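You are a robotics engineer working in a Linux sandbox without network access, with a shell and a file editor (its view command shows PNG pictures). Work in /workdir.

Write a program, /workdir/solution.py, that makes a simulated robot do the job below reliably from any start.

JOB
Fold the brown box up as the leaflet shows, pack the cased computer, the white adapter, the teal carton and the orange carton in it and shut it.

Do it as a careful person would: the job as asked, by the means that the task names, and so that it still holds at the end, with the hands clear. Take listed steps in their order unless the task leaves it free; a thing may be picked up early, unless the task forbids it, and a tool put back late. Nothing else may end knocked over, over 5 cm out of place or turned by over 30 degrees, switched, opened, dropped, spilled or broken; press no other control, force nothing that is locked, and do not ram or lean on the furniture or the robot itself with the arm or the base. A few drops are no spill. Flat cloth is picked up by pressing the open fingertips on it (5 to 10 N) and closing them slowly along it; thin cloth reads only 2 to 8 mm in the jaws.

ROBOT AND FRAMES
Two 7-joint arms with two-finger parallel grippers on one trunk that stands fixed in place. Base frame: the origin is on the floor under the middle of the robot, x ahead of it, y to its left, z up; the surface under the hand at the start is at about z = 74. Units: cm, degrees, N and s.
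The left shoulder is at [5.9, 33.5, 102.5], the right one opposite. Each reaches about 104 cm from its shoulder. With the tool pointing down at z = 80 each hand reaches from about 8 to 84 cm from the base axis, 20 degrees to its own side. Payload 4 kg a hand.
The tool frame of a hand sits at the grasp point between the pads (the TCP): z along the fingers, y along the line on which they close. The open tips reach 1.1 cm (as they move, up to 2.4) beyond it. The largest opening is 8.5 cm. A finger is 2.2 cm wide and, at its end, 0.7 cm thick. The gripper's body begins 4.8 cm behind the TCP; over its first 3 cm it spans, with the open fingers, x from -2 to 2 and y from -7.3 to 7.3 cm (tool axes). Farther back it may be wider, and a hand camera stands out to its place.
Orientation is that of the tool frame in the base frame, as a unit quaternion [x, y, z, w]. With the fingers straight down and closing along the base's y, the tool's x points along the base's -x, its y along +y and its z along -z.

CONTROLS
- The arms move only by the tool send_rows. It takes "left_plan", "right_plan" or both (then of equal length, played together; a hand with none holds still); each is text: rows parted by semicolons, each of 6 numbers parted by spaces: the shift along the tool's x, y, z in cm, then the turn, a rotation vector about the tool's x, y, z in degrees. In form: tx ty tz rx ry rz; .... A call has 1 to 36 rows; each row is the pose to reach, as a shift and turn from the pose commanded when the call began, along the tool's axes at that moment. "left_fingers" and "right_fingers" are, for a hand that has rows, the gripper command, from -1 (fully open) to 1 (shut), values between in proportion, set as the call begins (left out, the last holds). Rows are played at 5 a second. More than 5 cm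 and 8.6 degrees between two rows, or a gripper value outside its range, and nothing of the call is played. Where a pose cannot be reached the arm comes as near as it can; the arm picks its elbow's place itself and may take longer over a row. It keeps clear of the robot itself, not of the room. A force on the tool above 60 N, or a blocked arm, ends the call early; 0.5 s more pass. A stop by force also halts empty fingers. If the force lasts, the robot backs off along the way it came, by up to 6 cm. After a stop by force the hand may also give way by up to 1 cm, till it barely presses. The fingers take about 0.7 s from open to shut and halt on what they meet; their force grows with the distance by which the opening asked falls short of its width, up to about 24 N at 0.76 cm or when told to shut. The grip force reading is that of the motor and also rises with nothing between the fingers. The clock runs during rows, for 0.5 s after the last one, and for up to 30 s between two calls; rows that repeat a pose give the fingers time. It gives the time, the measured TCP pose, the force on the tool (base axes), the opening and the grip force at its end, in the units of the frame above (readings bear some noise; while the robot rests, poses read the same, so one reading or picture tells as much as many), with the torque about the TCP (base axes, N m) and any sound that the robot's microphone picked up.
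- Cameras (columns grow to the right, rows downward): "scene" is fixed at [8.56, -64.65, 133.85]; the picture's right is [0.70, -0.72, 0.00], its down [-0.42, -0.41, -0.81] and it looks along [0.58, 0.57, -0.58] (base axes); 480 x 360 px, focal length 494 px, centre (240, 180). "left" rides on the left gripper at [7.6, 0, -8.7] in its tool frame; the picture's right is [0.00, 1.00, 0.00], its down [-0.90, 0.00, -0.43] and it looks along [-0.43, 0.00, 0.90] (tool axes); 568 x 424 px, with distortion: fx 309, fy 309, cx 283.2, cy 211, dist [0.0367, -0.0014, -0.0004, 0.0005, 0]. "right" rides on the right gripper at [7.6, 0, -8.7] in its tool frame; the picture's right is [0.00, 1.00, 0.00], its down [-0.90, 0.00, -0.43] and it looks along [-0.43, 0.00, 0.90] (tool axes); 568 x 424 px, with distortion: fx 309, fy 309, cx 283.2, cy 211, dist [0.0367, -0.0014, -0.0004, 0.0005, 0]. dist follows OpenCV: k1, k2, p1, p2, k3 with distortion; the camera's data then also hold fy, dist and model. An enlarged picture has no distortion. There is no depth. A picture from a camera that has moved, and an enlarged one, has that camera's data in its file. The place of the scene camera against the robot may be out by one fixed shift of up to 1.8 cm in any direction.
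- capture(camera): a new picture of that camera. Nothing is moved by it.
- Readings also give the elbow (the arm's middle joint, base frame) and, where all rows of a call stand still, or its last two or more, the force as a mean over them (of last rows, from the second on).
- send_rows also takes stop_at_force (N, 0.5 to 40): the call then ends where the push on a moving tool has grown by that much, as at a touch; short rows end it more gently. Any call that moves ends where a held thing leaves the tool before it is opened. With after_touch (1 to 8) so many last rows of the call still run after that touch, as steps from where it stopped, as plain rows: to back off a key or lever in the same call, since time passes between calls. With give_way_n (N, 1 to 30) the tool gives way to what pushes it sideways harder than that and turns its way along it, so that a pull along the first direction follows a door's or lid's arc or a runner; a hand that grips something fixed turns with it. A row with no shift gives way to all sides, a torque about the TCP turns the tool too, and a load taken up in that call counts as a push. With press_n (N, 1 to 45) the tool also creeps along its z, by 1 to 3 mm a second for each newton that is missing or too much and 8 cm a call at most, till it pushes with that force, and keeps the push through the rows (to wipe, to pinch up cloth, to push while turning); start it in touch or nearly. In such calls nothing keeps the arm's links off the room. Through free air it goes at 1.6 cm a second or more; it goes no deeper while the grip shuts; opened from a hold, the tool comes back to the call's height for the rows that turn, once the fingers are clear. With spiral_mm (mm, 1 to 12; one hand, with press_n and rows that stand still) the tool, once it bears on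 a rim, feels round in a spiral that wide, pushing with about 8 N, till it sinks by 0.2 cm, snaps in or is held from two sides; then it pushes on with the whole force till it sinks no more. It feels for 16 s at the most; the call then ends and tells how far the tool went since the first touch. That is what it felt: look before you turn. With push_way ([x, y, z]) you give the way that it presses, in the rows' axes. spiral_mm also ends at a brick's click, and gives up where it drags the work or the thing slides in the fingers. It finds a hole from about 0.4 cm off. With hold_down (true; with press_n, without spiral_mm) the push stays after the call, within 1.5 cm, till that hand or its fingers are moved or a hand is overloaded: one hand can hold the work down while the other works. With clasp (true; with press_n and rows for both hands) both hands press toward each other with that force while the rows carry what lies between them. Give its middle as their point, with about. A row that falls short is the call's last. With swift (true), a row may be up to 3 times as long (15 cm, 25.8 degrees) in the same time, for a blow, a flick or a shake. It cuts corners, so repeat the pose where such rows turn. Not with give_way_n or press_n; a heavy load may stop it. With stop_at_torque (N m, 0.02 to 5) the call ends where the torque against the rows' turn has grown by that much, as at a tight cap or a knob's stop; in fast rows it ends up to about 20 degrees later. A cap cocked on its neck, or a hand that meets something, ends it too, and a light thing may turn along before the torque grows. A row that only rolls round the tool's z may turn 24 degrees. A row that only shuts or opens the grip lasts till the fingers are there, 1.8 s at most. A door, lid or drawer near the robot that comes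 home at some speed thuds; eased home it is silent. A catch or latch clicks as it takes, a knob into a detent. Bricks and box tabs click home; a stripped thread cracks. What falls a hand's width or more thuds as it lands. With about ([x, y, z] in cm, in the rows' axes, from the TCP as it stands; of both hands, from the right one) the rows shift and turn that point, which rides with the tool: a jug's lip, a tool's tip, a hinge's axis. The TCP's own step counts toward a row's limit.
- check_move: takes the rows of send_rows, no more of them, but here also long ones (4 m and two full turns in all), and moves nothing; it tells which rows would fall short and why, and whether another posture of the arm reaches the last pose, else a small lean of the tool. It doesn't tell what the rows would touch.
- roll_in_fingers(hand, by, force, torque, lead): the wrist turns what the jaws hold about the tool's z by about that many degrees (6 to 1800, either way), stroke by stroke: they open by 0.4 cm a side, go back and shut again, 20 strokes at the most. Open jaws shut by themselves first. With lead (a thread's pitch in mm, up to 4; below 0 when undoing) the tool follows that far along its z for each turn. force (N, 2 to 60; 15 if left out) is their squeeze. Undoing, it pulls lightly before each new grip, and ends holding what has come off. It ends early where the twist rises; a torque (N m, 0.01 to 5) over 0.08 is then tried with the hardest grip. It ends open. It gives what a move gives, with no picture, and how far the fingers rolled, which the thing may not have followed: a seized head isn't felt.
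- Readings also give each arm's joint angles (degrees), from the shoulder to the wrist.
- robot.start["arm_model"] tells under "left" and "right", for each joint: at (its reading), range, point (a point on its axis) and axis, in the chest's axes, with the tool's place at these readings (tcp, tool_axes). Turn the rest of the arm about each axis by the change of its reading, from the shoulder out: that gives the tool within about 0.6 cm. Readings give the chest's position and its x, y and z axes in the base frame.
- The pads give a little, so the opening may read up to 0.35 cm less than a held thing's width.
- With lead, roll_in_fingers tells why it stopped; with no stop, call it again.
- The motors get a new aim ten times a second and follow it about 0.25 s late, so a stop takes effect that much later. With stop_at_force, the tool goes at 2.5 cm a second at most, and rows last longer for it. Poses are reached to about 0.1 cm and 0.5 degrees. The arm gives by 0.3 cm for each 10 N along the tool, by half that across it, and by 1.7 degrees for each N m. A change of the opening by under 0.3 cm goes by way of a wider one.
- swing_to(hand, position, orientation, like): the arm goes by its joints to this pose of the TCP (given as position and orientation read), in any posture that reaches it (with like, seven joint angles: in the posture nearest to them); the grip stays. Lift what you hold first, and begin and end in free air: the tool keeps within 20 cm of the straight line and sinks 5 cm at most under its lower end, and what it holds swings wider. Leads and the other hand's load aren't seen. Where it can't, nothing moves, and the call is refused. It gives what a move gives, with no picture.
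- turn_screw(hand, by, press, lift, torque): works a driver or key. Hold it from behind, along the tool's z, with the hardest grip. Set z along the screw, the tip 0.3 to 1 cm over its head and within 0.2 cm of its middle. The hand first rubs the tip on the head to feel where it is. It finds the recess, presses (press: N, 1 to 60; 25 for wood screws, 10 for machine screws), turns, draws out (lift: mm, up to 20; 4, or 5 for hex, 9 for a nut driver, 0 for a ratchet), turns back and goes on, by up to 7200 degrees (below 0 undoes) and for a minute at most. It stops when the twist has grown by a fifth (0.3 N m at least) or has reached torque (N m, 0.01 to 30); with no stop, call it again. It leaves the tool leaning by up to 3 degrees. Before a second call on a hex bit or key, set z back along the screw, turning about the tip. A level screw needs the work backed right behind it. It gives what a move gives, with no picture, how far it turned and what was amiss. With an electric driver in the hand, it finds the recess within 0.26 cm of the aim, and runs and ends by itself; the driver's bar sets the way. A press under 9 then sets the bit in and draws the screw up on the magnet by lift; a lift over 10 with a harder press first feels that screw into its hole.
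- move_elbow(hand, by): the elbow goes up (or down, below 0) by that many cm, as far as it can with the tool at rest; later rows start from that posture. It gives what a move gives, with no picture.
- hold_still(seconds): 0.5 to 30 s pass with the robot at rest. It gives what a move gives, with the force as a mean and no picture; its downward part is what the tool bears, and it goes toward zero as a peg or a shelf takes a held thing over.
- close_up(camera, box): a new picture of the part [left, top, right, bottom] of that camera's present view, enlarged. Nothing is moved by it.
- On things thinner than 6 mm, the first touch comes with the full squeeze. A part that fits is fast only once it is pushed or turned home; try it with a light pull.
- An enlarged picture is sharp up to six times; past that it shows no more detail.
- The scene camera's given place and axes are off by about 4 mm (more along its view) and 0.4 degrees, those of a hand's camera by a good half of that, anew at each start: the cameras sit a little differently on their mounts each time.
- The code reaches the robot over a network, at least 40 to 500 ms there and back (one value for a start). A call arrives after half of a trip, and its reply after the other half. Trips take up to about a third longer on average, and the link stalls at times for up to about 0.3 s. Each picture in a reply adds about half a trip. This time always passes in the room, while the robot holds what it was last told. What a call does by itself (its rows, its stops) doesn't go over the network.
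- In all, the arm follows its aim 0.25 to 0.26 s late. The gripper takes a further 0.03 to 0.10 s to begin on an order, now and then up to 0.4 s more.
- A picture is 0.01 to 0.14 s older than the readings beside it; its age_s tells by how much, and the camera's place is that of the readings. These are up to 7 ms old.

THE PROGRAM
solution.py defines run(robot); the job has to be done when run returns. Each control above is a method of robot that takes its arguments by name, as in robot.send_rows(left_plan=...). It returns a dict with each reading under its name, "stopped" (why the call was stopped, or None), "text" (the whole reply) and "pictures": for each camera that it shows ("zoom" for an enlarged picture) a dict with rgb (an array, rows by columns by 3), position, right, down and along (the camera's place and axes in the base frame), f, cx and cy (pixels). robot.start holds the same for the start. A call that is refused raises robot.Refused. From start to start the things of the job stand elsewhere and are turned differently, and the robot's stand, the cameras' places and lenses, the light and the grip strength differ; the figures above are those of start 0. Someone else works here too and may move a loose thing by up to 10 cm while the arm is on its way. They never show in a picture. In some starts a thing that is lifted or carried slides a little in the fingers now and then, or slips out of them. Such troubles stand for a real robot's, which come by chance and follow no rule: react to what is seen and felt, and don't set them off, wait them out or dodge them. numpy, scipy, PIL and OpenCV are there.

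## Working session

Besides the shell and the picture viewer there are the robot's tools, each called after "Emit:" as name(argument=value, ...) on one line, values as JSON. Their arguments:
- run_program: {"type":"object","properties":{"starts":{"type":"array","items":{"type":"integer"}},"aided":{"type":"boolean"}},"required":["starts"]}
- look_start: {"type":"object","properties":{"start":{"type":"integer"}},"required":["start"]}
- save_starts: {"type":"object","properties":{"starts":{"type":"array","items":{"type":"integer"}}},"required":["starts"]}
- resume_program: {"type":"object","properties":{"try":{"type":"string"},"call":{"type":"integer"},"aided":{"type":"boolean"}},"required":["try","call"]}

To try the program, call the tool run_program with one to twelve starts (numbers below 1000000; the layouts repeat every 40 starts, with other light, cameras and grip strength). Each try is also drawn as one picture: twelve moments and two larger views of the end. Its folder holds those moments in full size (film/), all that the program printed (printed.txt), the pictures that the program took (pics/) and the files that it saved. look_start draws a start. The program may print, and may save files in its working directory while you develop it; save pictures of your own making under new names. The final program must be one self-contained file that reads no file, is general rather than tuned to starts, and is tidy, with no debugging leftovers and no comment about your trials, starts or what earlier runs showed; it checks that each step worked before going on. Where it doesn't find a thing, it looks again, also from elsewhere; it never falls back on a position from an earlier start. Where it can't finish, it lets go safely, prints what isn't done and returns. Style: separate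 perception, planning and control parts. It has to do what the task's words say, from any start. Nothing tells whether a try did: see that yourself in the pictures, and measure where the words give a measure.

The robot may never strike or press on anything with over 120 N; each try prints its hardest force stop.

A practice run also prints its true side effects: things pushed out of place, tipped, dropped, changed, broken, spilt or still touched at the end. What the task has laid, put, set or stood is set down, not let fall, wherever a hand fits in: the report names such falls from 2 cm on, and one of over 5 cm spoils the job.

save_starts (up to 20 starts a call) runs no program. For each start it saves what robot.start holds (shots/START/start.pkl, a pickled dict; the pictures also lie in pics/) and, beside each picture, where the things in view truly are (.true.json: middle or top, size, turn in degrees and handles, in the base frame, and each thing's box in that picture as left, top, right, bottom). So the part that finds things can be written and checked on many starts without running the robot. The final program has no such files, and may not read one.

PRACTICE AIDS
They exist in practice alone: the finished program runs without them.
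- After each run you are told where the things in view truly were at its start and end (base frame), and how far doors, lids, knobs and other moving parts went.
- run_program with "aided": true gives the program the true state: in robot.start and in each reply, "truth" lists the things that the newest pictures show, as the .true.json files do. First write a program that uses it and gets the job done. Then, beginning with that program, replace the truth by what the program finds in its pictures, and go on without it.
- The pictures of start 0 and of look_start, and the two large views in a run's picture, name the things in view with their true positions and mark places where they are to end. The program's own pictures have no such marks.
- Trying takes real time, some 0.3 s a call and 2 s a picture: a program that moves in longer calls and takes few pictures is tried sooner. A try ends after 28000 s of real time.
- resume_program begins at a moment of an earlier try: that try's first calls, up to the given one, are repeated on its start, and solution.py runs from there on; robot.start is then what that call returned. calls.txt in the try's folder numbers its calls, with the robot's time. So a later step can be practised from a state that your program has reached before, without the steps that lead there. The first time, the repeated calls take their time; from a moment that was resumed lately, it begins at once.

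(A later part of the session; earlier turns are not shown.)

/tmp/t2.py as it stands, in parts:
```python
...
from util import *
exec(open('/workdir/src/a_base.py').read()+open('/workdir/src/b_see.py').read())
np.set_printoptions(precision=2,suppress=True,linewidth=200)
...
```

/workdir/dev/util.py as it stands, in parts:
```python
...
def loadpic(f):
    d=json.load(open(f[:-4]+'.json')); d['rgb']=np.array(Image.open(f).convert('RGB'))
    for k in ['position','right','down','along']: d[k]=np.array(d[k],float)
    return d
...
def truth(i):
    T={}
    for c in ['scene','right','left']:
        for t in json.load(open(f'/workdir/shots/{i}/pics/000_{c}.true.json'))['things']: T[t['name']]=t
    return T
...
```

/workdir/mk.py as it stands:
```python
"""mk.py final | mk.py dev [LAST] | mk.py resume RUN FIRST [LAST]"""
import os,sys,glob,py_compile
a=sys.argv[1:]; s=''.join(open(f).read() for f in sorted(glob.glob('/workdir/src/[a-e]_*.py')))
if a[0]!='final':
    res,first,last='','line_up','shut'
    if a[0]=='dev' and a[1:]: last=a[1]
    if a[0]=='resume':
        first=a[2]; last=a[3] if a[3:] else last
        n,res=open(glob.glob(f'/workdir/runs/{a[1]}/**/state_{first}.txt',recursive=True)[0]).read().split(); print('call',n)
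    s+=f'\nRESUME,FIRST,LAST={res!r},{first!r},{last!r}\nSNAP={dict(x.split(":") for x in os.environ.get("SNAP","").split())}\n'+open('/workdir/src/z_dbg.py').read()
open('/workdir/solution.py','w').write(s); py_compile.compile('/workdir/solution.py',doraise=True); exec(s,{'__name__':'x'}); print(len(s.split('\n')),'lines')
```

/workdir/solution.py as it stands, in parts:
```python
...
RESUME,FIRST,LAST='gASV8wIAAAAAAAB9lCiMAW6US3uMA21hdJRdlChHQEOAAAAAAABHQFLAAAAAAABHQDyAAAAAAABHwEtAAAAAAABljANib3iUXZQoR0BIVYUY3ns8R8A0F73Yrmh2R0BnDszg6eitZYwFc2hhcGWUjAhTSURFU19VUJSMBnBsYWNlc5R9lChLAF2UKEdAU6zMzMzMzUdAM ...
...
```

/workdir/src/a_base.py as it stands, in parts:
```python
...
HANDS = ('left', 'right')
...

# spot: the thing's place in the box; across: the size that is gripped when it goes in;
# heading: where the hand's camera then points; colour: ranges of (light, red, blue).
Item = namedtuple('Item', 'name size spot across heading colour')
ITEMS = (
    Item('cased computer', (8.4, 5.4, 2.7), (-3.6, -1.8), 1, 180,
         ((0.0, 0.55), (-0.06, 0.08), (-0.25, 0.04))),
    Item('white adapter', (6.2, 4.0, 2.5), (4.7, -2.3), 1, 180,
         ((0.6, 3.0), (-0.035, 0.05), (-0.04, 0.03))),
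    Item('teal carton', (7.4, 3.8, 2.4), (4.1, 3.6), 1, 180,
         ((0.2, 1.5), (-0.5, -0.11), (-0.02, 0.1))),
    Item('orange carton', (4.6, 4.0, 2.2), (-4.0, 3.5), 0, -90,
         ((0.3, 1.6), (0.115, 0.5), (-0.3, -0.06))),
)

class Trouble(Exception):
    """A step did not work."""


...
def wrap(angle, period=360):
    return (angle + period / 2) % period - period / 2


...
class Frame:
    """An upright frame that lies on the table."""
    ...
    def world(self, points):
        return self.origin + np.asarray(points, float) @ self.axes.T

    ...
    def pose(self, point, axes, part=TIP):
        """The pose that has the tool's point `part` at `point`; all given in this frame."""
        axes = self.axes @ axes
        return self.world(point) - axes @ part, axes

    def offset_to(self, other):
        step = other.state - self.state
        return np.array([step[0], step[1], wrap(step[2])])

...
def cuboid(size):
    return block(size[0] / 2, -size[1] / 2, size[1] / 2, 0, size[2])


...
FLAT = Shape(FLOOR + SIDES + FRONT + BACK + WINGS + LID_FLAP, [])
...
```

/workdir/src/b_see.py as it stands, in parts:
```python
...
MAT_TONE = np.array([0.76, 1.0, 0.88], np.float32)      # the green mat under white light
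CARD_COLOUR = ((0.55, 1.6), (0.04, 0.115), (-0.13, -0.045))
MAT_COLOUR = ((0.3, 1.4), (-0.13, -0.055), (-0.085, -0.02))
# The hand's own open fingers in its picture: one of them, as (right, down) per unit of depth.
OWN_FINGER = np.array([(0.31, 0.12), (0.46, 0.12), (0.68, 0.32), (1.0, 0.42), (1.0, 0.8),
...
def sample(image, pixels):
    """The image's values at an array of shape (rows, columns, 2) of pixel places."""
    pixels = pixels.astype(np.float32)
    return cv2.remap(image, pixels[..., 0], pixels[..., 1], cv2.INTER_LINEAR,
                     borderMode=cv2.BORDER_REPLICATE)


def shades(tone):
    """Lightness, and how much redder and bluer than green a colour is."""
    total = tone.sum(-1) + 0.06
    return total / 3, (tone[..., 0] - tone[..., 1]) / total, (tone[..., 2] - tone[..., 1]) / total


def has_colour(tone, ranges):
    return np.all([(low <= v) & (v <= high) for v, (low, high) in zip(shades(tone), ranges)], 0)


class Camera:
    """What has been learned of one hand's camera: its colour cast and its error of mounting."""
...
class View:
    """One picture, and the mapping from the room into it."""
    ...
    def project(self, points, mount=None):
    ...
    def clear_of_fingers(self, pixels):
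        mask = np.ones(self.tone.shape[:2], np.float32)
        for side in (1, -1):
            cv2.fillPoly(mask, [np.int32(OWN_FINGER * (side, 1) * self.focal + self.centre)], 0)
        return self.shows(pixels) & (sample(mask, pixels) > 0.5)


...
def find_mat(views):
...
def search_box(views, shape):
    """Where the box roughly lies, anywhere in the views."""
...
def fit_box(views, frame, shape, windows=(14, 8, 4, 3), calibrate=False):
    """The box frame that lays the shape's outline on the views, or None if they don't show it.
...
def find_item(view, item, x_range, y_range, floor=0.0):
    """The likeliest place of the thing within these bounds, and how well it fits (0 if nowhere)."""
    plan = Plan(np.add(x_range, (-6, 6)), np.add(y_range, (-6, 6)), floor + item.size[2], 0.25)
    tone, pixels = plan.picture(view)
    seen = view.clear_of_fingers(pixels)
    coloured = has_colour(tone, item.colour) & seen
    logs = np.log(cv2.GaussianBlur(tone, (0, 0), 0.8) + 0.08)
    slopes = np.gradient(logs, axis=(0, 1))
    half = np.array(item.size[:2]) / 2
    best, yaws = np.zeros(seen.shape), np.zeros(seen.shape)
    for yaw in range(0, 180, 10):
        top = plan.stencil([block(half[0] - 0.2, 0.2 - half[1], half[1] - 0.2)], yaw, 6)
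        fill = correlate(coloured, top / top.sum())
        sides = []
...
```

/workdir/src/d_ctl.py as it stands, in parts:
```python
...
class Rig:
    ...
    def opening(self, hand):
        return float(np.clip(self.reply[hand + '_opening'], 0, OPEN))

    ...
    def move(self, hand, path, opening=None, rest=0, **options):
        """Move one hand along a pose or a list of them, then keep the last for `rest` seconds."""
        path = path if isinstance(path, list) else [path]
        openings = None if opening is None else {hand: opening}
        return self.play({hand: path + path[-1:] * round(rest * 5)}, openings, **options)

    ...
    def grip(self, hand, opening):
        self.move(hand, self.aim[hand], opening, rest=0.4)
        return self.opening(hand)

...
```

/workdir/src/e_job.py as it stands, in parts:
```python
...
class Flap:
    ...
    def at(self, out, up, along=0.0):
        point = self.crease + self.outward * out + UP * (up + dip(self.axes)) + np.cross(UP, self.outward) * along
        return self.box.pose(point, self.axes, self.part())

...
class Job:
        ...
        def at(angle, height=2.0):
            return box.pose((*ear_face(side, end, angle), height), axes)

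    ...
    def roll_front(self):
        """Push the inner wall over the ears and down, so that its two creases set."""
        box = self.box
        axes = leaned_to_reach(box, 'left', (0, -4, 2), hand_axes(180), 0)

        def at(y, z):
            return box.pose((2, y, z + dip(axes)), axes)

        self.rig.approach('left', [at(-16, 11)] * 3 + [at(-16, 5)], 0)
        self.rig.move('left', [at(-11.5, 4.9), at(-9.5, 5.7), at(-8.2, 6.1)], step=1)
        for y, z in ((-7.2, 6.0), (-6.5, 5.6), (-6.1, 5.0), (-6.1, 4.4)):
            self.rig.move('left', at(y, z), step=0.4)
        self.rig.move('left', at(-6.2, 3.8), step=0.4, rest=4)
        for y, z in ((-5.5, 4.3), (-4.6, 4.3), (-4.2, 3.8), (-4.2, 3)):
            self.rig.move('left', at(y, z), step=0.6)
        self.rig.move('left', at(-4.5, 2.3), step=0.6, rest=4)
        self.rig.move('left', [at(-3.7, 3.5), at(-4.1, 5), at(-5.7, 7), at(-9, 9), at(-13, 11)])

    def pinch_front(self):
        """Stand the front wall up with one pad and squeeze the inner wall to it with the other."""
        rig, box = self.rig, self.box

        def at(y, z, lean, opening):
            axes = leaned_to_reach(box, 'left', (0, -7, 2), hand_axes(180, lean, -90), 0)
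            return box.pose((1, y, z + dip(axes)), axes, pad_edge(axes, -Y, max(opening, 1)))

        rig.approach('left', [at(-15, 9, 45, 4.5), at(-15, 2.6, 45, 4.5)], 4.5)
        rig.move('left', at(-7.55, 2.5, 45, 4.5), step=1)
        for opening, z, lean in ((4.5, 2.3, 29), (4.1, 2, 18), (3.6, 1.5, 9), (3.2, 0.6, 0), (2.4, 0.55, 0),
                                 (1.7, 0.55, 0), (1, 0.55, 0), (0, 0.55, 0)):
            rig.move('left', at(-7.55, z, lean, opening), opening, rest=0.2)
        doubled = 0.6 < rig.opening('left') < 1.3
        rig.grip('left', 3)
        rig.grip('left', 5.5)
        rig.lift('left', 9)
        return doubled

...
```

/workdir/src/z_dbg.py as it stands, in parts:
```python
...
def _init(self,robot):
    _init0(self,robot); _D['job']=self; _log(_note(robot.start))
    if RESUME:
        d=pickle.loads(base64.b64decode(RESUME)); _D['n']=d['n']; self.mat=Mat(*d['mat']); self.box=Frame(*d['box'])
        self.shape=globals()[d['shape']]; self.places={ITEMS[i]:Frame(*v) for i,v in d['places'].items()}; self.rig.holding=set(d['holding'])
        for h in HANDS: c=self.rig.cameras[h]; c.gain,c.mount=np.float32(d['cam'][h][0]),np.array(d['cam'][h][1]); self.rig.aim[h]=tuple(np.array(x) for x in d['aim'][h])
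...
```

```bash
cd /workdir && grep -n -A45 '===== lock_front' runs/045_start27/trace.txt | cut -c1-170; ls start0/pics; ls runs/045_start0
```

```text
132:===== lock_front [  1  57 -61  88  38  42 -61] [ -3  35  10 111 -49  51 -44]
133-106 t263 lock_front.measure.view_box R [4.3 9.1 17.8] F[0 0 0] o0.01 
134-107 t263 measure.view_box.look  
135-    fit_box 48.43 -21.64 176.97 moved -0.00 -0.16 -0.30 n 112/151 ERR 0.03 0.16 -0.03
136-108 t267 lock_front.clamp_side.approach R [10.1 -0.3 7. ] F[0 0 0] o3.47 
137-109 t268 lock_front.clamp_side R [9.8 -0.5 1.2] F[0 -1 0] o3.47 
138-110 t270 lock_front.clamp_side.grip R [9.8 -0.5 1.2] F[0 0 0] o0.29 RS90
139-111 t273 lock_front.roll_front.approach L [2. -16.1 4.8] F[0 0 0] o0.00 rhold-0 
140-112 t276 lock_front.roll_front L [2.1 -8. 7.7] F[1 -2 0] o0.00 rhold0 WT21 RFE89 FW80 LFE87
141-113 t277 lock_front.roll_front L [2.1 -6.4 7.7] F[0 -2 0] o0.00 rhold-1 IW6 FW90 LFE93
142-114 t278 lock_front.roll_front L [2. -5.3 7.2] F[1 -2 1] o0.00 rhold-0 IW11 WT32 RFE91 LFE95
143-115 t279 lock_front.roll_front L [2. -4.5 6.4] F[1 -3 3] o0.00 rhold-0 IW14 WT45 RFE99 LFE98
144-116 t280 lock_front.roll_front L [2. -4. 5.4] F[1 -2 5] o0.00 rhold0 IW30 WT48 RFE109
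145-117 t282 lock_front.roll_front L [2. -3.8 4.7] F[1 -3 9] o0.00 rhold-0 WT60 LFE100 LS83
146-118 t282 lock_front.roll_front L [2. -3.9 4.1] F[2 -2 14] o0.00 rhold0 IW52 WT54 LFE98
147-119 t288 lock_front.roll_front L [2.1 -4.2 2.8] F[0 1 5] o0.00 rhold0 IW60 WT72 RFE90 LFE94 LS87
148-120 t289 lock_front.roll_front L [2.1 -12.9 11.2] F[0 -1 0] o0.00 rhold1 RFE87 IW32 WT39 FW52 LFE83
149-121 t292 lock_front.pinch_front.approach L [1.1 -13.1 4.2] F[0 0 -1] o4.53 rhold-0 
150-122 t294 lock_front.pinch_front L [1. -5.9 4. ] F[0 -3 1] o4.55 rhold-1 WT46 IW35 FW81 RFE89 LFE87 LS79
151-123 t295 lock_front.pinch_front L [1. -5.4 3.3] F[1 0 3] o4.55 rhold-1 WT50 IW45 FW87 LFE93
152-124 t296 lock_front.pinch_front L [0.9 -5.5 2.6] F[0 0 3] o4.08 rhold0 WT61 IW53 LS84
153-125 t298 lock_front.pinch_front L [0.9 -5.7 1.9] F[0 0 4] o3.60 rhold-1 WT74 IW56 LS87
154-126 t299 lock_front.pinch_front L [1. -5.9 0.7] F[0 1 2] o3.28 rhold1 IW58 WT85 LFE90
155-127 t300 lock_front.pinch_front L [0.9 -6.3 0.5] F[0 1 0] o2.40 rhold1 IW73
156-128 t302 lock_front.pinch_front L [1. -6.7 0.6] F[1 2 0] o1.77 rhold1 IW92 WT76
157-129 t303 lock_front.pinch_front L [1. -7.1 0.6] F[1 2 0] o0.92 rhold-0 IW109 FW90 WT71
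158-130 t308 lock_front.pinch_front L [1. -7.1 0.6] F[1 2 1] o0.92 rhold0 
159-131 t310 lock_front.pinch_front.grip L [0.9 -7.1 0.6] F[0 1 0] o2.99 rhold-0 IW107
160-132 t312 lock_front.pinch_front.grip L [0.9 -7.1 0.6] F[0 0 0] o5.50 rhold0 
161-133 t314 lock_front.pinch_front.lift L [0.8 -7.2 9. ] F[1 0 0] o5.50 rhold-1 
162-134 t315 lock_front.grip R [9.8 -0.5 1.2] F[0 0 0] o3.03 
163-135 t317 lock_front.lift R [9.7 -0.6 7.9] F[0 0 1] o3.03 
164-136 t319 lock_front.front_stands L [0.1 -23.8 14. ] F[0 0 0] o5.50 
165-137 t323 front_stands.measure.view_box R [4.2 2.9 17.9] F[0 0 0] o0.00 
166-138 t323 measure.view_box.look  
167-    fit_box 48.42 -21.59 177.11 moved -0.01 0.05 0.15 n 114/141 ERR 0.12 0.11 0.11
168-    card_share 0.00
169-139 t327 lock_front.seat_front.approach L [0.1 -7.1 5.6] F[0 0 0] o0.00 
170-140 t328 lock_front.seat_front L [0. -6.8 4.6] F[2 -1 5] o0.00 WT76 IW103
171-141 t329 lock_front.seat_front L [-0. -6.7 4.5] F[2 -2 10] o0.00 |heard: click, click WT80 IW99
172-142 t330 lock_front.seat_front L [-0. -6.8 8.9] F[0 0 0] o0.00 
173-===== pack [ 34  61 -41  53  36  76 -64] [ 33   5  13 131  23  23 -43]
174-143 t332 pack.lift L [-0.3 -6.7 14. ] F[0 0 1] o0.00 
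175-144 t335 pack.park L [1.4 -55.7 26. ] F[0 0 0] o0.00 
176-145 t336 pack.check_tray.park R [4.2 10.1 18. ] F[0 0 0] o0.00 
177-146 t338 check_tray.measure.view_box R [4.3 2.2 17.8] F[0 -1 0] o8.50 
000_left.json
000_left.png
000_right.json
000_right.png
000_scene.json
000_scene.png
calls.txt
film
film.png
pics
printed.txt
solution.py
state_fold_ears.txt
state_fold_sides.txt
state_lock_front.txt
state_raise_front.txt
trace.txt
```

```bash
cd /workdir && grep -A48 '===== lock_front' runs/045_start0/trace.txt | grep -v 'look\|fit_box' | cut -c1-150 | sed -n 6,34p; echo; grep -A48 '===== lock_front' runs/045_start23/trace.txt | grep -v 'look\|fit_box'| cut -c1-150 | sed -n 6,34p; python3 - <<'E'
import json
t=json.load(open('shots/0/pics/000_scene.true.json'))
t=t.get('things',t) if isinstance(t,dict) else t
for x in t:
    if 'wall' in x['name'] or 'ear' in x['name']: print(x)
E
```

```text
129 t344 lock_front.roll_front.approach L [1.9 -16.1 4.9] F[0 0 -1] o0.00 rhold0 
130 t347 lock_front.roll_front L [1.9 -7.7 7.7] F[0 -1 1] o0.00 rhold-0 IW3 WT21 FW85 RFE89 LFE88
131 t349 lock_front.roll_front L [2. -6.2 7.6] F[1 -3 0] o0.00 rhold0 box[48.8,-20.2,74.2]-176t0 IW6 WT26 FW91 LFE95
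132 t350 lock_front.roll_front L [1.8 -5.2 7.1] F[0 -3 2] o0.00 rhold1 IW10 WT35 RFE98 LFE97
133 t352 lock_front.roll_front L [1.8 -4.5 6.4] F[1 -5 5] o0.00 rhold0 IW20 WT39 RFE112 LFE99
134 t353 lock_front.roll_front L [1.8 -4.1 5.4] F[0 -4 7] o0.00 rhold-1 IW44 WT35 RFE114
135 t354 lock_front.roll_front L [1.8 -3.8 4.7] F[0 -5 12] o0.00 rhold1 IW60 RFE116
136 t356 lock_front.roll_front L [1.8 -3.7 4.1] F[-1 -1 13] o0.00 rhold-0 IW78 WT28 RFE108 LFE95 LS79
137 t361 lock_front.roll_front L [1.9 -4.1 2.8] F[1 1 8] o0.00 rhold0 IW97 WT34 RFE90 LFE92 LS83
138 t363 lock_front.roll_front L [2.2 -12.6 11.2] F[0 0 0] o0.00 rhold-1 RFE87 IW53 WT18 FW52 LFE81
139 t366 lock_front.pinch_front.approach L [1. -13.2 4.2] F[0 0 -1] o4.48 rhold-0 
140 t368 lock_front.pinch_front L [0.9 -5.8 3.9] F[-1 -3 3] o4.56 rhold0 WT21 IW62 FW85 RFE89 LFE88 LS78
141 t369 lock_front.pinch_front L [1. -5.4 3.1] F[-1 -2 1] o4.56 rhold-1 WT26 IW73 FW90 LFE94
142 t371 lock_front.pinch_front L [0.8 -5.3 2.9] F[0 -4 8] o4.18 rhold1 WT23 IW85 RFE93
143 t373 lock_front.pinch_front L [0.8 -5.5 2.4] F[0 -4 11] o3.73 rhold1 WT26 IW96 RFE97 LS81
144 t374 lock_front.pinch_front L [0.9 -5.8 0.9] F[-1 -3 5] o3.39 rhold1 IW105 RFE90 LFE90
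145 t376 lock_front.pinch_front L [0.9 -6.2 0.6] F[0 1 1] o3.05 rhold0 IW114 LS84
146 t378 lock_front.pinch_front L [1.1 -6.6 0.4] F[2 3 0] o2.71 rhold1 box[48.7,-19.8,74.2]-175t0 IW119
147 t380 lock_front.pinch_front L [1. -6.9 0.4] F[1 2 0] o2.10 rhold1 IW125 WT34 LS86
148 t382 lock_front.pinch_front L [0.9 -7. 0.6] F[1 0 0] o1.14 rhold1 box[48.8,-20.1,74.3]-176t0 WT52
149 t384 lock_front.pinch_front.grip L [1. -6.8 0.7] F[0 1 0] o3.08 rhold0 IW112 FW88 WT38
150 t386 lock_front.pinch_front.grip L [1. -7. 0.6] F[0 0 0] o5.50 rhold0 FW60 IW72 WT24 RFE87 LFE82 LS80
151 t388 lock_front.pinch_front.lift L [1.2 -6.7 8.9] F[0 0 0] o5.49 rhold0 FW52
152 t390 lock_front.grip R [9.5 -0.5 1.5] F[0 0 0] o2.99 RS82
153 t392 lock_front.lift R [9.6 -0.6 7.8] F[0 0 0] o2.99 
154 t394 lock_front.front_stands L [-0.5 -24.3 13.9] F[0 0 0] o5.49 
155 t398 front_stands.measure.view_box R [4.3 2.9 17.9] F[0 0 0] o0.02 
    card_share 1.00
157 t402 lock_front.clamp_side.approach R [10.1 -0.6 7.1] F[0 0 0] o3.49 

116 t331 lock_front.roll_front.approach L [2.1 -16.1 5.1] F[0 0 0] o0.00 rhold0 
117 t334 lock_front.roll_front L [1.9 -7.9 7.5] F[1 -1 0] o0.00 rhold1 WT24 FW83 RFE89 LFE87
118 t335 lock_front.roll_front L [1.9 -6.3 7.4] F[0 -2 0] o0.00 rhold1 box[59.7,-17.5,74.2]180t0 IW4 WT27 FW91 LFE95
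119 t337 lock_front.roll_front L [1.9 -5.3 7.1] F[-1 -4 1] o0.00 rhold0 IW8 WT36 RFE91 LFE97
120 t339 lock_front.roll_front L [1.9 -4.6 6.4] F[1 -5 6] o0.00 rhold-0 IW16 WT41 RFE110 LFE99
121 t340 lock_front.roll_front L [1.9 -4.2 5.5] F[0 -5 6] o0.00 rhold0 IW40 WT38 RFE115
122 t342 lock_front.roll_front L [1.9 -3.9 4.8] F[0 -5 10] o0.00 rhold-0 IW51 WT42 LS80
123 t343 lock_front.roll_front L [1.8 -3.9 4.2] F[1 -3 13] o0.00 rhold-1 IW70 WT36 RFE110 LFE97
124 t348 lock_front.roll_front L [1.9 -4. 2.8] F[0 1 5] o0.00 rhold0 IW90 WT40 RFE90 LFE93 LS83
125 t350 lock_front.roll_front L [2.1 -12.9 11. ] F[-1 0 1] o0.00 rhold0 RFE87 IW50 WT21 FW52 LFE84
126 t354 lock_front.pinch_front.approach L [0.9 -13.2 4. ] F[0 0 -1] o4.49 rhold0 LS77
127 t356 lock_front.pinch_front L [1. -5.8 3.8] F[0 -3 3] o4.51 rhold1 WT24 IW57 FW87 RFE89 LFE89
128 t358 lock_front.pinch_front L [1. -5.3 3.3] F[0 -2 3] o4.51 rhold0 IW70 FW91 LFE94
129 t360 lock_front.pinch_front L [0.9 -5.3 3.3] F[1 -1 3] o4.44 rhold-1 |stopped in row 3 (left hand): the held thing left the tool; the commanded po
130 t361 lock_front.pinch_front L [0.9 -5.4 3.1] F[0 -1 1] o4.15 rhold-0 |stopped in row 2 (left hand): the held thing left the tool; the commanded po
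131 t363 lock_front.pinch_front L [0.9 -5.5 2.8] F[0 1 5] o4.15 rhold-4 IW83 LS80
132 t364 lock_front.pinch_front L [0.9 -5.7 2.5] F[2 -1 11] o3.58 rhold-5 IW94
133 t366 lock_front.pinch_front L [1. -6. 0.5] F[0 -1 3] o3.29 rhold-1 IW104 WT33 LFE90 LS83
134 t368 lock_front.pinch_front L [1. -6.3 0.4] F[-2 2 1] o2.99 rhold-0 box[59.7,-17.2,74.2]-180t0 IW116 WT26
135 t370 lock_front.pinch_front L [1.1 -6.6 0.5] F[-1 4 0] o2.80 rhold1 IW120
136 t372 lock_front.pinch_front L [1.1 -7. 0.5] F[-1 4 0] o1.99 rhold0 IW126 WT36 LS86
137 t374 lock_front.pinch_front L [1. -7.2 0.5] F[-1 1 0] o0.94 rhold0 IW122 WT57
138 t376 lock_front.pinch_front.grip L [1. -7.1 0.6] F[0 2 1] o3.02 rhold-1 IW114 WT42
139 t378 lock_front.pinch_front.grip L [1. -7.2 0.6] F[0 0 0] o5.55 rhold-1 box[59.7,-17.5,74.2]180t0 FW56 IW71 WT27 RFE87 LFE84 LS77
140 t380 lock_front.pinch_front.lift L [1. -7.2 9. ] F[0 1 0] o5.55 rhold0 FW52
141 t382 lock_front.grip R [9.7 -0.5 1.3] F[0 0 0] o3.00 RS82 RFE85
142 t384 lock_front.lift R [9.8 -0.4 7.9] F[0 0 0] o3.00 
143 t387 lock_front.front_stands L [-0.3 -24. 13.9] F[0 -1 1] o5.56 
144 t390 front_stands.measure.view_box R [4.1 2.8 18. ] F[0 0 1] o0.01 
{'name': 'brown box back wall', 'centre': [53.8, -19.6, 74.1], 'moves': 'turns', 'axis': [-0.9, -0.44, 0.0], 'pivot': [52.9, -17.8, 74.1], 'now': -0.0, 'shut_open': [90.0, 0.0], 'box': [200, 216, 259, 295]}
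{'name': 'brown box right back ear', 'centre': [43.3, -24.7, 74.1], 'handles': [[44.4, -26.1, 74.1]], 'moves': 'turns', 'axis': [-0.9, -0.44, 0.0], 'pivot': [42.1, -22.6, 74.1], 'now': 0.0, 'shut_open': [90.0, 0.0], 'box': [189, 290, 226, 312]}
{'name': 'brown box left back ear', 'centre': [64.3, -14.5, 74.1], 'handles': [[64.3, -16.4, 74.1]], 'moves': 'turns', 'axis': [-0.9, -0.44, 0.0], 'pivot': [63.3, -12.3, 74.1], 'now': 0.0, 'shut_open': [90.0, 0.0], 'box': [237, 203, 265, 220]}
{'name': 'brown box front wall', 'centre': [45.5, -2.6, 74.1], 'moves': 'turns', 'axis': [0.9, 0.44, 0.0], 'pivot': [46.4, -4.5, 74.1], 'now': -0.0, 'shut_open': [90.0, 0.0], 'box': [96, 196, 167, 269]}
{'name': 'brown box wall top', 'centre': [44.4, -0.5, 74.1], 'moves': 'turns', 'axis': [0.9, 0.44, 0.0], 'pivot': [44.6, -0.8, 74.1], 'now': -0.0, 'shut_open': [90.0, 0.0], 'box': [94, 197, 147, 262]}
```

```bash
cd /workdir && python3 - <<'E'
import re
p='src/e_job.py'; s=open(p).read()
a=s.index("        self.rig.move('left', [at(-11.5, 4.9), at(-9.5, 5.7)"); b=s.index("        self.rig.move('left', [at(-3.7, 3.5), at(-4.1, 5)")
s=s[:a]+'''        self.rig.move('left', [at(-11.5, 5.2), at(-9.5, 6.8), at(-8, 7.5)], step=1)
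        self.rig.move('left', [at(-6.4, 7.5), at(-5.3, 7), at(-4.6, 6), at(-4.2, 4.9), at(-4.1, 3.9), at(-4.2, 3),
                               at(-4.5, 2.3)], step=0.35, rest=4)
'''+s[b:]
a=s.index("        for opening, z, lean in ((4.5, 2.3, 29)"); b=s.index("        rig.grip('left', 3)\n        rig.grip('left', 5.5)")
s=s[:a]+'''        for opening, z, lean in ((4.5, 2.3, 29), (4.1, 2, 18), (3.6, 1.5, 9), (3.2, 1.1, 0), (2.4, 1.1, 0),
                                 (1.7, 1.2, 0), (1, 1.3, 0), (0, 1.3, 0)):
            rig.move('left', at(-7.55, z, lean, opening), opening, rest=0.2)
        doubled = 0.6 < rig.opening('left') < 1.3
        if doubled:
            for z in (0.9, 0.5, 0.1, -0.2):
                rig.move('left', at(-7.55, z, 0, 0), 0.45, step=0.2, rest=0.2)
            rig.move('left', at(-7.55, 0.7, 0, 0))
'''+s[b:]
open(p,'w').write(s)

p='src/a_base.py'; s=open(p).read()
s=s.replace('''         ((0.0, 0.55), (-0.06, 0.08), (-0.25, 0.04))),''','''         [((0.0, 0.55), (-0.06, 0.08), (-0.25, 0.04)), ((0.0, 0.25), (-0.16, 0.08), (-0.25, 0.06))]),''')
s=s.replace('''         ((0.6, 3.0), (-0.035, 0.05), (-0.04, 0.03))),''','''         [((0.6, 3.0), (-0.035, 0.05), (-0.04, 0.03))]),''')
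s=s.replace('''         ((0.2, 1.5), (-0.5, -0.11), (-0.02, 0.1))),''','''         [((0.2, 1.5), (-0.5, -0.11), (-0.02, 0.1))]),''')
s=s.replace('''         ((0.3, 1.6), (0.115, 0.5), (-0.3, -0.06))),''','''         [((0.3, 1.6), (0.135, 0.5), (-0.3, -0.06))]),''')
s=s.replace("colour: ranges of (light, red, blue).","colours: ranges of (light, red, blue).").replace("heading colour'","heading colours'")
open(p,'w').write(s)
p='src/b_see.py'; s=open(p).read()
s=s.replace("coloured = has_colour(tone, item.colour) & seen","coloured = np.any([has_colour(tone, colour) for colour in item.colours], 0) & seen")
open(p,'w').write(s)

p='mk.py'; s=open(p).read()
s=s.replace('''        n,res=open(glob.glob(f'/workdir/runs/{a[1]}/**/state_{first}.txt',recursive=True)[0]).read().split(); print('call',n)''','''        res=[]
        for r in a[1].split(','):
            n,x=open(f'/workdir/runs/{r}/state_{first}.txt').read().split(); print(r,'call',n); res.append(x)''')
open(p,'w').write(s)
p='src/z_dbg.py'; s=open(p).read()
s=s.replace("d=pickle.loads(base64.b64decode(RESUME));","d=min((pickle.loads(base64.b64decode(r)) for r in RESUME),key=lambda d:sum(np.linalg.norm(d['aim'][h][0]-self.rig.pose(h)[0]) for h in HANDS));")
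open(p,'w').write(s)
E
cat /tmp/t2.py; ls runs/045_start27/pics | head -100 | tr '\n' ' '
```

```text
import sys,glob,time; sys.path.insert(0,'/workdir/dev')
from util import *
exec(open('/workdir/src/a_base.py').read()+open('/workdir/src/b_see.py').read())
np.set_printoptions(precision=2,suppress=True,linewidth=200)
S=[0,1,3,7,9,13,18,23,30,33,36,38]
R={}
for s in S:
    T=truth(s); C={h:Camera() for h in HANDS}; t0=time.time()
    fs=[f for f in sorted(glob.glob(f'/workdir/runs/044_start{s}/pics/0*.png')) if '000_' not in f]
    V=[View(loadpic(f),C[f.split('_')[-1][:-4]]) for f in fs]
    mat=find_mat(V[:2]); F=search_blank(V[:2]); fit_box(V[:6],fit_box(V[:2],F,FLAT),FLAT,calibrate=True)
    for k,v in enumerate(V):
        if 2<=k<6: continue
        for j,it in enumerate(ITEMS):
            t=T[it.name]; tr=Frame(*t['centre'][:2],t['yaw'])
            if s==23 and j==2 and k>=8: tr=Frame(75.3,34.6,-109)
            if s==33 and j==3 and k>=9: tr=Frame(72.1,7.5,178)
            f=find_item(v,it,(mat.near-2,mat.far+9),(mat.left-45,mat.left+2))
            vis=v.clear_of_fingers(v.project(tr.world(cuboid(it.size)))[None]).mean()
            e=None if f is None else np.r_[tr.offset_to(f)[:2],wrap(f.yaw-tr.yaw,180)]
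            ok=e is not None and np.hypot(*e[:2])<0.45 and abs(e[2])<4
            if ok: R.setdefault((j,k>=6),[]).append([*np.abs(e),*find_item.info])
            elif e is not None or vis>0.8 : print(s,k,it.name,vis,e,np.array(find_item.info))
            else: R.setdefault((j,'none'),[]).append(find_item.info)
for k,v in R.items(): print(k,len(v),np.min(v,0),np.max(v,0))
000_left.json 000_left.png 000_right.json 000_right.png 000_scene.json 000_scene.png 006_left.json 006_left.png 007_right.json 007_right.png 009_left.json 009_left.png 012_left.json 012_left.png 016_left.json 016_left.png 017_right.json 017_right.png 020_right.json 020_right.png 022_right.json 022_right.png 034_right.json 034_right.png 054_right.json 054_right.png 080_right.json 080_right.png 090_right.json 090_right.png 102_right.json 102_right.png 113_right.json 113_right.png 135_right.json 135_right.png 169_right.json 169_right.png 179_right.json 179_right.png 182_left.json 182_left.png 185_left.json 185_left.png 188_right.json 188_right.png 192_right.json 192_right.png 195_left.json 195_left.png 198_left.json 198_left.png 201_right.json 201_right.png 205_right.json 205_right.png 209_left.json 209_left.png 211_left.json 211_left.png 214_right.json 214_right.png 219_right.json 219_right.png 222_left.json 222_left.png 224_left.json 224_left.png 227_right.json 227_right.png 232_right.json 232_right.png 235_left.json 235_left.png 237_left.json 237_left.png 240_right.json 240_right.png 245_right.json 245_right.png 248_left.json 248_left.png 250_left.json 250_left.png 253_right.json 253_right.png 258_right.json 258_right.png 261_left.json 261_left.png 263_left.json 263_left.png 266_right.json 266_right.png 270_right.json 270_right.png 274_left.json 274_left.png 276_left.json 276_left.png 
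```

```bash
cd /workdir && cat > /tmp/t2.py <<'E'
import sys,glob,time; sys.path.insert(0,'/workdir/dev')
from util import *
exec(open('/workdir/src/a_base.py').read()+open('/workdir/src/b_see.py').read())
np.set_printoptions(precision=2,suppress=True,linewidth=200)
from multiprocessing import Pool
def one(s):
    out=[]
    T=truth(s); C={h:Camera() for h in HANDS}
    fs=[f for f in sorted(glob.glob(f'/workdir/runs/044_start{s}/pics/0*.png')) if '000_' not in f]
    V=[View(loadpic(f),C[f.split('_')[-1][:-4]]) for f in fs]
    mat=find_mat(V[:2]); F=search_box(V[:2],FLAT); fit_box(V[:6],fit_box(V[:2],F,FLAT),FLAT,calibrate=True)
    for k,v in enumerate(V):
        if 2<=k<6: continue
        for j,it in enumerate(ITEMS):
            t=T[it.name]; tr=Frame(*t['centre'][:2],t['yaw'])
            if s==23 and j==2 and k>=8: tr=Frame(75.3,34.6,-109)
            if s==33 and j==3 and k>=9: tr=Frame(72.1,7.5,178)
            f,sc=find_item(v,it,(mat.near-2,mat.far+9),(mat.left-45,mat.left+2))
            vis=v.clear_of_fingers(v.project(tr.world(cuboid(it.size)))[None]).mean()
            e=None if f is None else np.r_[tr.offset_to(f)[:2],wrap(f.yaw-tr.yaw,180)]
            ok=e is not None and np.hypot(*e[:2])<0.45 and abs(e[2])<4
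            if ok: out.append(((j,k>=6),[*np.abs(e),sc]))
            elif (e is not None and sc>0.35) or vis>0.8 : print(s,k,it.name,vis,e,round(float(sc),2))
    return out
R={}
for o in Pool(6).map(one,[0,1,3,7,9,13,18,23,30,33,36,38]):
    for k,v in o: R.setdefault(k,[]).append(v)
for k,v in sorted(R.items()): print(k,len(v),np.min(v,0),np.max(v,0))
C=Camera(); View(loadpic('/workdir/runs/045_start27/pics/006_left.png'),C)
v=View(loadpic('/workdir/runs/045_start27/pics/185_left.png'),C); t=truth(27)['cased computer']; print(t['centre'],t['yaw'])
f,sc=find_item(v,ITEMS[0],t['centre'][0]+np.array([-12,12]),t['centre'][1]+np.array([-12,12])); print(f and f.state,sc)
E
OMP_NUM_THREADS=1 python3 /tmp/t2.py; python3 mk.py resume 045_start0,045_start23 lock_front
```

```text
1 0 orange carton 1.0 None 0.0
1 7 white adapter 1.0 [ 0.38  0.42 -0.2 ] 0.52
7 0 cased computer 0.5 [-4.1  16.75 31.  ] 0.63
7 1 cased computer 0.5 [ -4.02 -18.85  25.  ] 0.63
30 9 cased computer 0.5 [ -1.27   1.13 -90.  ] 0.45
33 7 orange carton 0.875 None 0.0
23 0 white adapter 0.5 [-0.55 -0.22 -2.4 ] 0.49
23 1 teal carton 0.625 [-0.67 -2.12 -3.4 ] 0.5
23 6 white adapter 0.875 [ -0.1   -1.33 -12.4 ] 0.35
38 0 cased computer 1.0 [ 0.1   0.45 -0.6 ] 0.78
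38 9 cased computer 0.875 [0.15 0.67 0.6 ] 0.52
13 8 white adapter 0.125 [ 20.65 -16.87 -86.8 ] 0.42
13 9 white adapter 0.0 [ 21.75 -23.07 -86.8 ] 0.42
13 9 orange carton 1.0 [ 0.47 -0.18 -1.2 ] 0.75
36 1 white adapter 1.0 [-1.23 -0.98 30.4 ] 0.42
(0, False) 21 [0.02 0.02 0.2  0.74] [0.33 0.4  1.8  0.83]
(0, True) 10 [0.   0.   0.   0.53] [0.15 0.43 0.6  0.77]
(1, False) 20 [0.   0.02 0.   0.6 ] [0.2  0.32 1.4  0.77]
(1, True) 12 [0.   0.   0.   0.58] [0.25 0.15 1.   0.74]
(2, False) 23 [0.02 0.   0.   0.68] [0.33 0.35 1.2  0.81]
(2, True) 8 [0.03 0.   0.   0.61] [0.08 0.13 0.8  0.76]
(3, False) 23 [0.   0.   0.   0.68] [0.17 0.27 2.2  0.79]
(3, True) 11 [0.   0.02 0.   0.65] [0.12 0.12 1.   0.79]
[45.3, 10.6, 75.3] 16.0
[45.47 10.63 16.  ] 0.7356230616569519
045_start0 call 123
045_start23 call 110
1557 lines
```

```bash
cd /workdir && cat > /tmp/t3.py <<'E'
import sys,glob,time; sys.path.insert(0,'/workdir/dev')
from util import *
exec(open('/workdir/src/a_base.py').read()+open('/workdir/src/b_see.py').read())
np.set_printoptions(precision=2,suppress=True,linewidth=200)
for s in (1,33,0,38):
    T=truth(s); C={h:Camera() for h in HANDS}
    fs=[f for f in sorted(glob.glob(f'/workdir/runs/044_start{s}/pics/0*.png')) if '000_' not in f]
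    V=[View(loadpic(f),C[f.split('_')[-1][:-4]]) for f in fs]
    t=T['orange carton']; tr=Frame(*t['centre'][:2],t['yaw'])
    for k,v in enumerate(V):
        P=tr.world([(x,y,2.2) for x in np.linspace(-2,2,12) for y in np.linspace(-1.7,1.7,12)]); px=v.project(P)[None]
        if v.clear_of_fingers(px).mean()>0.9:
            sh=shades(sample(v.tone,px)); print(s,k,fs[k][-13:],*[np.percentile(a,(10,30,50,90)) for a in sh])
E
python3 /tmp/t3.py
```

```text
1 0 /006_left.png [0.91 0.94 0.98 1.09] [0.08 0.1  0.12 0.15] [-0.11 -0.1  -0.09 -0.06]
1 1 007_right.png [0.85 0.89 0.93 1.05] [0.04 0.12 0.13 0.17] [-0.11 -0.1  -0.08 -0.07]
1 7 /029_left.png [0.81 0.83 0.85 1.07] [0.07 0.13 0.17 0.18] [-0.12 -0.11 -0.1  -0.04]
1 9 /039_left.png [0.49 0.63 0.8  1.03] [0.08 0.15 0.19 0.26] [-0.29 -0.23 -0.18 -0.06]
33 0 /006_left.png [0.82 0.94 1.   1.19] [0.13 0.15 0.18 0.22] [-0.2  -0.18 -0.15 -0.1 ]
33 1 007_right.png [0.84 0.86 0.9  1.12] [0.11 0.16 0.18 0.24] [-0.22 -0.19 -0.16 -0.1 ]
33 9 /038_left.png [0.32 0.38 0.54 0.89] [-0.19 -0.16 -0.12 -0.09] [-0.19 -0.15 -0.09 -0.05]
0 0 /006_left.png [0.81 0.95 1.   1.13] [0.1  0.13 0.15 0.19] [-0.15 -0.13 -0.11 -0.09]
0 1 007_right.png [0.87 0.88 0.91 1.08] [0.1  0.14 0.16 0.2 ] [-0.16 -0.15 -0.13 -0.09]
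0 7 /029_left.png [0.58 0.6  0.66 0.89] [0.09 0.14 0.24 0.25] [-0.23 -0.22 -0.2  -0.06]
0 9 /039_left.png [0.48 0.6  0.74 0.96] [0.08 0.15 0.23 0.25] [-0.23 -0.21 -0.19 -0.05]
38 0 /006_left.png [0.89 0.92 1.   1.13] [0.13 0.15 0.17 0.21] [-0.18 -0.15 -0.14 -0.1 ]
38 1 007_right.png [0.85 0.88 0.92 1.09] [0.12 0.15 0.17 0.22] [-0.19 -0.16 -0.14 -0.1 ]
38 9 /039_left.png [0.53 0.74 0.86 1.22] [0.09 0.15 0.23 0.27] [-0.27 -0.22 -0.2  -0.05]
```

Emit:
resume_program(try="runs/045_start0", call=123, aided=true)

```text
start 0: the program crashed; ended at 330 s after 0 calls; force stops 0; side effects: none; picture: runs/047_start0/film.png
truly, at the start (base frame, cm): brown box middle [49.6, -11.1, 74.1], turned -154.0 degrees; cased computer middle [79.0, 18.3, 75.3], turned 165.0 degrees; brown box inside top [49.7, -11.3, 74.3], turned -154.0 degrees; white adapter middle [52.9, 12.7, 75.2], turned 13.0 degrees; teal carton middle [62.9, 14.1, 75.2], turned -100.0 degrees; orange carton middle [51.7, 21.7, 75.1], turned 161.0 degrees; brown box back wall middle [53.8, -19.6, 74.1], turned to -0.0 degrees (shut 90.0, open 0.0); brown box right back ear middle [43.3, -24.7, 74.1], turned to 0.0 degrees (shut 90.0, open 0.0); brown box lid middle [57.7, -27.7, 74.1], turned to 0.0 degrees (shut 90.0, open 0.0); brown box left back ear middle [64.3, -14.5, 74.1], turned to 0.0 degrees (shut 90.0, open 0.0); brown box right side middle [39.1, -16.3, 74.1], turned to 0.0 degrees (shut 90.0, open 0.0); brown box left side middle [60.2, -6.0, 74.1], turned to 0.0 degrees (shut 90.0, open 0.0); brown box front wall middle [45.5, -2.6, 74.1], turned to -0.0 degrees (shut 90.0, open 0.0); brown box right lid wing middle [48.2, -32.6, 74.1], turned to 0.0 degrees (shut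 90.0, open 0.0); brown box left lid wing middle [67.5, -23.2, 74.1], turned to 0.0 degrees (shut 90.0, open 0.0); brown box wall top middle [44.4, -0.5, 74.1], turned to -0.0 degrees (shut 90.0, open 0.0)
truly, at the end (base frame, cm): brown box middle [48.8, -20.0, 74.1], turned -176.0 degrees; cased computer middle [79.0, 18.3, 75.3], turned 165.0 degrees; brown box inside top [48.8, -20.2, 74.3], turned -176.0 degrees; white adapter middle [52.9, 12.7, 75.2], turned 13.0 degrees; teal carton middle [62.9, 14.1, 75.2], turned -100.0 degrees; orange carton middle [51.7, 21.7, 75.1], turned 161.0 degrees; brown box inner wall middle [47.9, -8.6, 79.5], turned to 1.3 degrees (shut 90.0, open 0.0); brown box wall top middle [48.0, -9.6, 77.4], turned to 15.7 degrees (shut 90.0, open 0.0); brown box right back ear middle [41.7, -27.9, 76.5], turned to 82.8 degrees (shut 90.0, open 0.0); brown box back wall middle [49.5, -29.4, 74.2], turned to 0.1 degrees (shut 90.0, open 0.0); brown box left back ear middle [57.2, -26.8, 76.7], turned to 82.3 degrees (shut 90.0, open 0.0); brown box front wall middle [48.1, -11.2, 75.6], turned to 46.4 degrees (shut 90.0, open 0.0); brown box right side middle [38.8, -20.8, 76.2], turned to 81.3 degrees (shut 90.0, open 0.0); brown box left side middle [58.9, -19.2, 76.2], turned to 76.4 degrees (shut 90.0, open 0.0); brown box left front ear middle [55.8, -12.0, 76.7], turned to 81.0 degrees (shut 90.0, open 0.0); brown box right front ear middle [40.8, -13.3, 76.6], turned to 86.4 degrees (shut 90.0, open 0.0)
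truly, parts that move: brown box back wall turns from 90 (shut) to 0 (open) degrees: -0 at the start, -0 to 0.1 on the way, 0.1 at the end; brown box right back ear turns from 90 (shut) to 0 (open) degrees: 0 at the start, 0 to 82.8 on the way, 82.8 at the end; brown box lid turns from 90 (shut) to 0 (open) degrees: 0 at the start, -0.1 to 0 on the way, -0.1 at the end; brown box left back ear turns from 90 (shut) to 0 (open) degrees: 0 at the start, 0 to 82.3 on the way, 82.3 at the end; brown box right side turns from 90 (shut) to 0 (open) degrees: 0 at the start, 0 to 81.3 on the way, 81.3 at the end; brown box left side turns from 90 (shut) to 0 (open) degrees: 0 at the start, 0 to 76.4 on the way, 76.4 at the end; brown box front wall turns from 90 (shut) to 0 (open) degrees: -0 at the start, -0 to 46.4 on the way, 46.4 at the end; brown box right lid wing turns from 90 (shut) to 0 (open) degrees: 0 at the start, 0 to 0.1 on the way, 0.1 at the end
Traceback (most recent call last):
  File "solution.py", line 1453, in run
    job = Job(robot)
  File "solution.py", line 1539, in _init
    self.shape=globals()[d['shape']]; self.places={ITEMS[i]:Frame(*v) for i,v in d['places'].items()}; self.rig.holding=set(d['holding'])
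                                                   ^^^^^^^^^^^^^^^^^^
TypeError: unhashable type: 'list'
```

```bash
cd /workdir && python3 - <<'E'
p='src/a_base.py'; s=open(p).read()
a=s.index("# spot: the thing's place"); b=s.index("class Trouble")
s=s[:a]+'''# Colours are ranges of (light, red, blue); see `shades`.
BLACK = ((0.0, 0.25), (-0.16, 0.08), (-0.25, 0.06))
GREY = ((0.0, 0.55), (-0.06, 0.08), (-0.25, 0.04))
WHITE = ((0.6, 3.0), (-0.035, 0.05), (-0.04, 0.03))
TEAL = ((0.2, 1.5), (-0.5, -0.11), (-0.02, 0.1))
ORANGE = ((0.7, 1.6), (0.11, 0.5), (-0.3, -0.06))
DARK_ORANGE = ((0.3, 0.7), (0.15, 0.5), (-0.3, -0.06))
BROWN = ((0.55, 1.6), (0.04, 0.115), (-0.13, -0.045))
GREEN = ((0.3, 1.4), (-0.13, -0.055), (-0.085, -0.02))

# spot: the thing's place in the box; across: the size that is gripped when it goes in;
# heading: where the hand's camera then points.
Item = namedtuple('Item', 'name size spot across heading colours')
ITEMS = (
    Item('cased computer', (8.4, 5.4, 2.7), (-3.6, -1.8), 1, 180, (BLACK, GREY)),
    Item('white adapter', (6.2, 4.0, 2.5), (4.7, -2.3), 1, 180, (WHITE,)),
    Item('teal carton', (7.4, 3.8, 2.4), (4.1, 3.6), 1, 180, (TEAL,)),
    Item('orange carton', (4.6, 4.0, 2.2), (-4.0, 3.5), 0, -90, (ORANGE, DARK_ORANGE)),
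)


'''+s[b:]
open(p,'w').write(s)
p='src/b_see.py'; s=open(p).read()
s=s.replace('''CARD_COLOUR = ((0.55, 1.6), (0.04, 0.115), (-0.13, -0.045))
MAT_COLOUR = ((0.3, 1.4), (-0.13, -0.055), (-0.085, -0.02))
''','').replace('CARD_COLOUR','BROWN').replace('MAT_COLOUR','GREEN')
open(p,'w').write(s)
E
python3 mk.py resume 045_start0,045_start23 lock_front
```

```text
045_start0 call 123
045_start23 call 110
1561 lines
```

Emit:
resume_program(try="runs/045_start0", call=123, aided=true)

```text
start 0: the program ran to its end; ended at 541 s after 95 calls; force stops 0; side effects: none; picture: runs/048_start0/film.png
truly, at the start (base frame, cm): brown box middle [49.6, -11.1, 74.1], turned -154.0 degrees; cased computer middle [79.0, 18.3, 75.3], turned 165.0 degrees; brown box inside top [49.7, -11.3, 74.3], turned -154.0 degrees; white adapter middle [52.9, 12.7, 75.2], turned 13.0 degrees; teal carton middle [62.9, 14.1, 75.2], turned -100.0 degrees; orange carton middle [51.7, 21.7, 75.1], turned 161.0 degrees; brown box back wall middle [53.8, -19.6, 74.1], turned to -0.0 degrees (shut 90.0, open 0.0); brown box right back ear middle [43.3, -24.7, 74.1], turned to 0.0 degrees (shut 90.0, open 0.0); brown box lid middle [57.7, -27.7, 74.1], turned to 0.0 degrees (shut 90.0, open 0.0); brown box left back ear middle [64.3, -14.5, 74.1], turned to 0.0 degrees (shut 90.0, open 0.0); brown box right side middle [39.1, -16.3, 74.1], turned to 0.0 degrees (shut 90.0, open 0.0); brown box left side middle [60.2, -6.0, 74.1], turned to 0.0 degrees (shut 90.0, open 0.0); brown box front wall middle [45.5, -2.6, 74.1], turned to -0.0 degrees (shut 90.0, open 0.0); brown box right lid wing middle [48.2, -32.6, 74.1], turned to 0.0 degrees (shut 90.0, open 0.0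); brown box left lid wing middle [67.5, -23.2, 74.1], turned to 0.0 degrees (shut 90.0, open 0.0); brown box wall top middle [44.4, -0.5, 74.1], turned to -0.0 degrees (shut 90.0, open 0.0)
truly, at the end (base frame, cm): brown box middle [48.5, -20.3, 74.2], turned -176.0 degrees; cased computer middle [79.0, 18.3, 75.3], turned 165.0 degrees; brown box inside top [48.5, -20.4, 74.3], turned -176.0 degrees; white adapter middle [52.9, 12.7, 75.2], turned 13.0 degrees; orange carton middle [51.7, 21.7, 75.1], turned 161.0 degrees; brown box right back ear middle [41.4, -28.2, 76.5], turned to 82.7 degrees (shut 90.0, open 0.0); brown box right side middle [38.6, -21.0, 76.2], turned to 81.6 degrees (shut 90.0, open 0.0); brown box inner wall middle [47.9, -12.0, 79.0], turned to 71.4 degrees (shut 90.0, open 0.0); brown box right front ear middle [40.6, -13.6, 76.5], turned to 86.4 degrees (shut 90.0, open 0.0); brown box wall top middle [47.8, -10.3, 77.7], turned to 27.5 degrees (shut 90.0, open 0.0); brown box back wall middle [49.2, -29.7, 74.2], turned to -0.2 degrees (shut 90.0, open 0.0); brown box left back ear middle [56.8, -27.1, 76.6], turned to 82.1 degrees (shut 90.0, open 0.0); brown box front wall middle [47.9, -11.6, 75.8], turned to 52.1 degrees (shut 90.0, open 0.0); brown box left side middle [58.5, -19.5, 76.2], turned to 79.2 degrees (shut 90.0, open 0.0); brown box left front ear middle [55.5, -12.3, 76.6], turned to 80.9 degrees (shut 90.0, open 0.0); brown box lid middle [49.8, -38.7, 74.2], turned to 0.1 degrees (shut 90.0, open 0.0)
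truly, parts that move: brown box back wall turns from 90 (shut) to 0 (open) degrees: -0 at the start, -0.8 to 0.4 on the way, -0.2 at the end; brown box right back ear turns from 90 (shut) to 0 (open) degrees: 0 at the start, 0 to 82.8 on the way, 82.7 at the end; brown box lid turns from 90 (shut) to 0 (open) degrees: 0 at the start, -0.1 to 0.1 on the way, 0.1 at the end; brown box left back ear turns from 90 (shut) to 0 (open) degrees: 0 at the start, 0 to 82.3 on the way, 82.1 at the end; brown box right side turns from 90 (shut) to 0 (open) degrees: 0 at the start, 0 to 92.2 on the way, 81.6 at the end; brown box left side turns from 90 (shut) to 0 (open) degrees: 0 at the start, 0 to 87.4 on the way, 79.2 at the end; brown box front wall turns from 90 (shut) to 0 (open) degrees: -0 at the start, -0 to 91 on the way, 52.1 at the end; brown box right lid wing turns from 90 (shut) to 0 (open) degrees: 0 at the start, 0 to 0.3 on the way, 0.3 at the end
Stopped: the front wall would not lock. Not done: lock the front wall, pack the four things, move the tray to the middle, fold the back wall and the flap, fold the wings, raise the lid, shut the lid.
```

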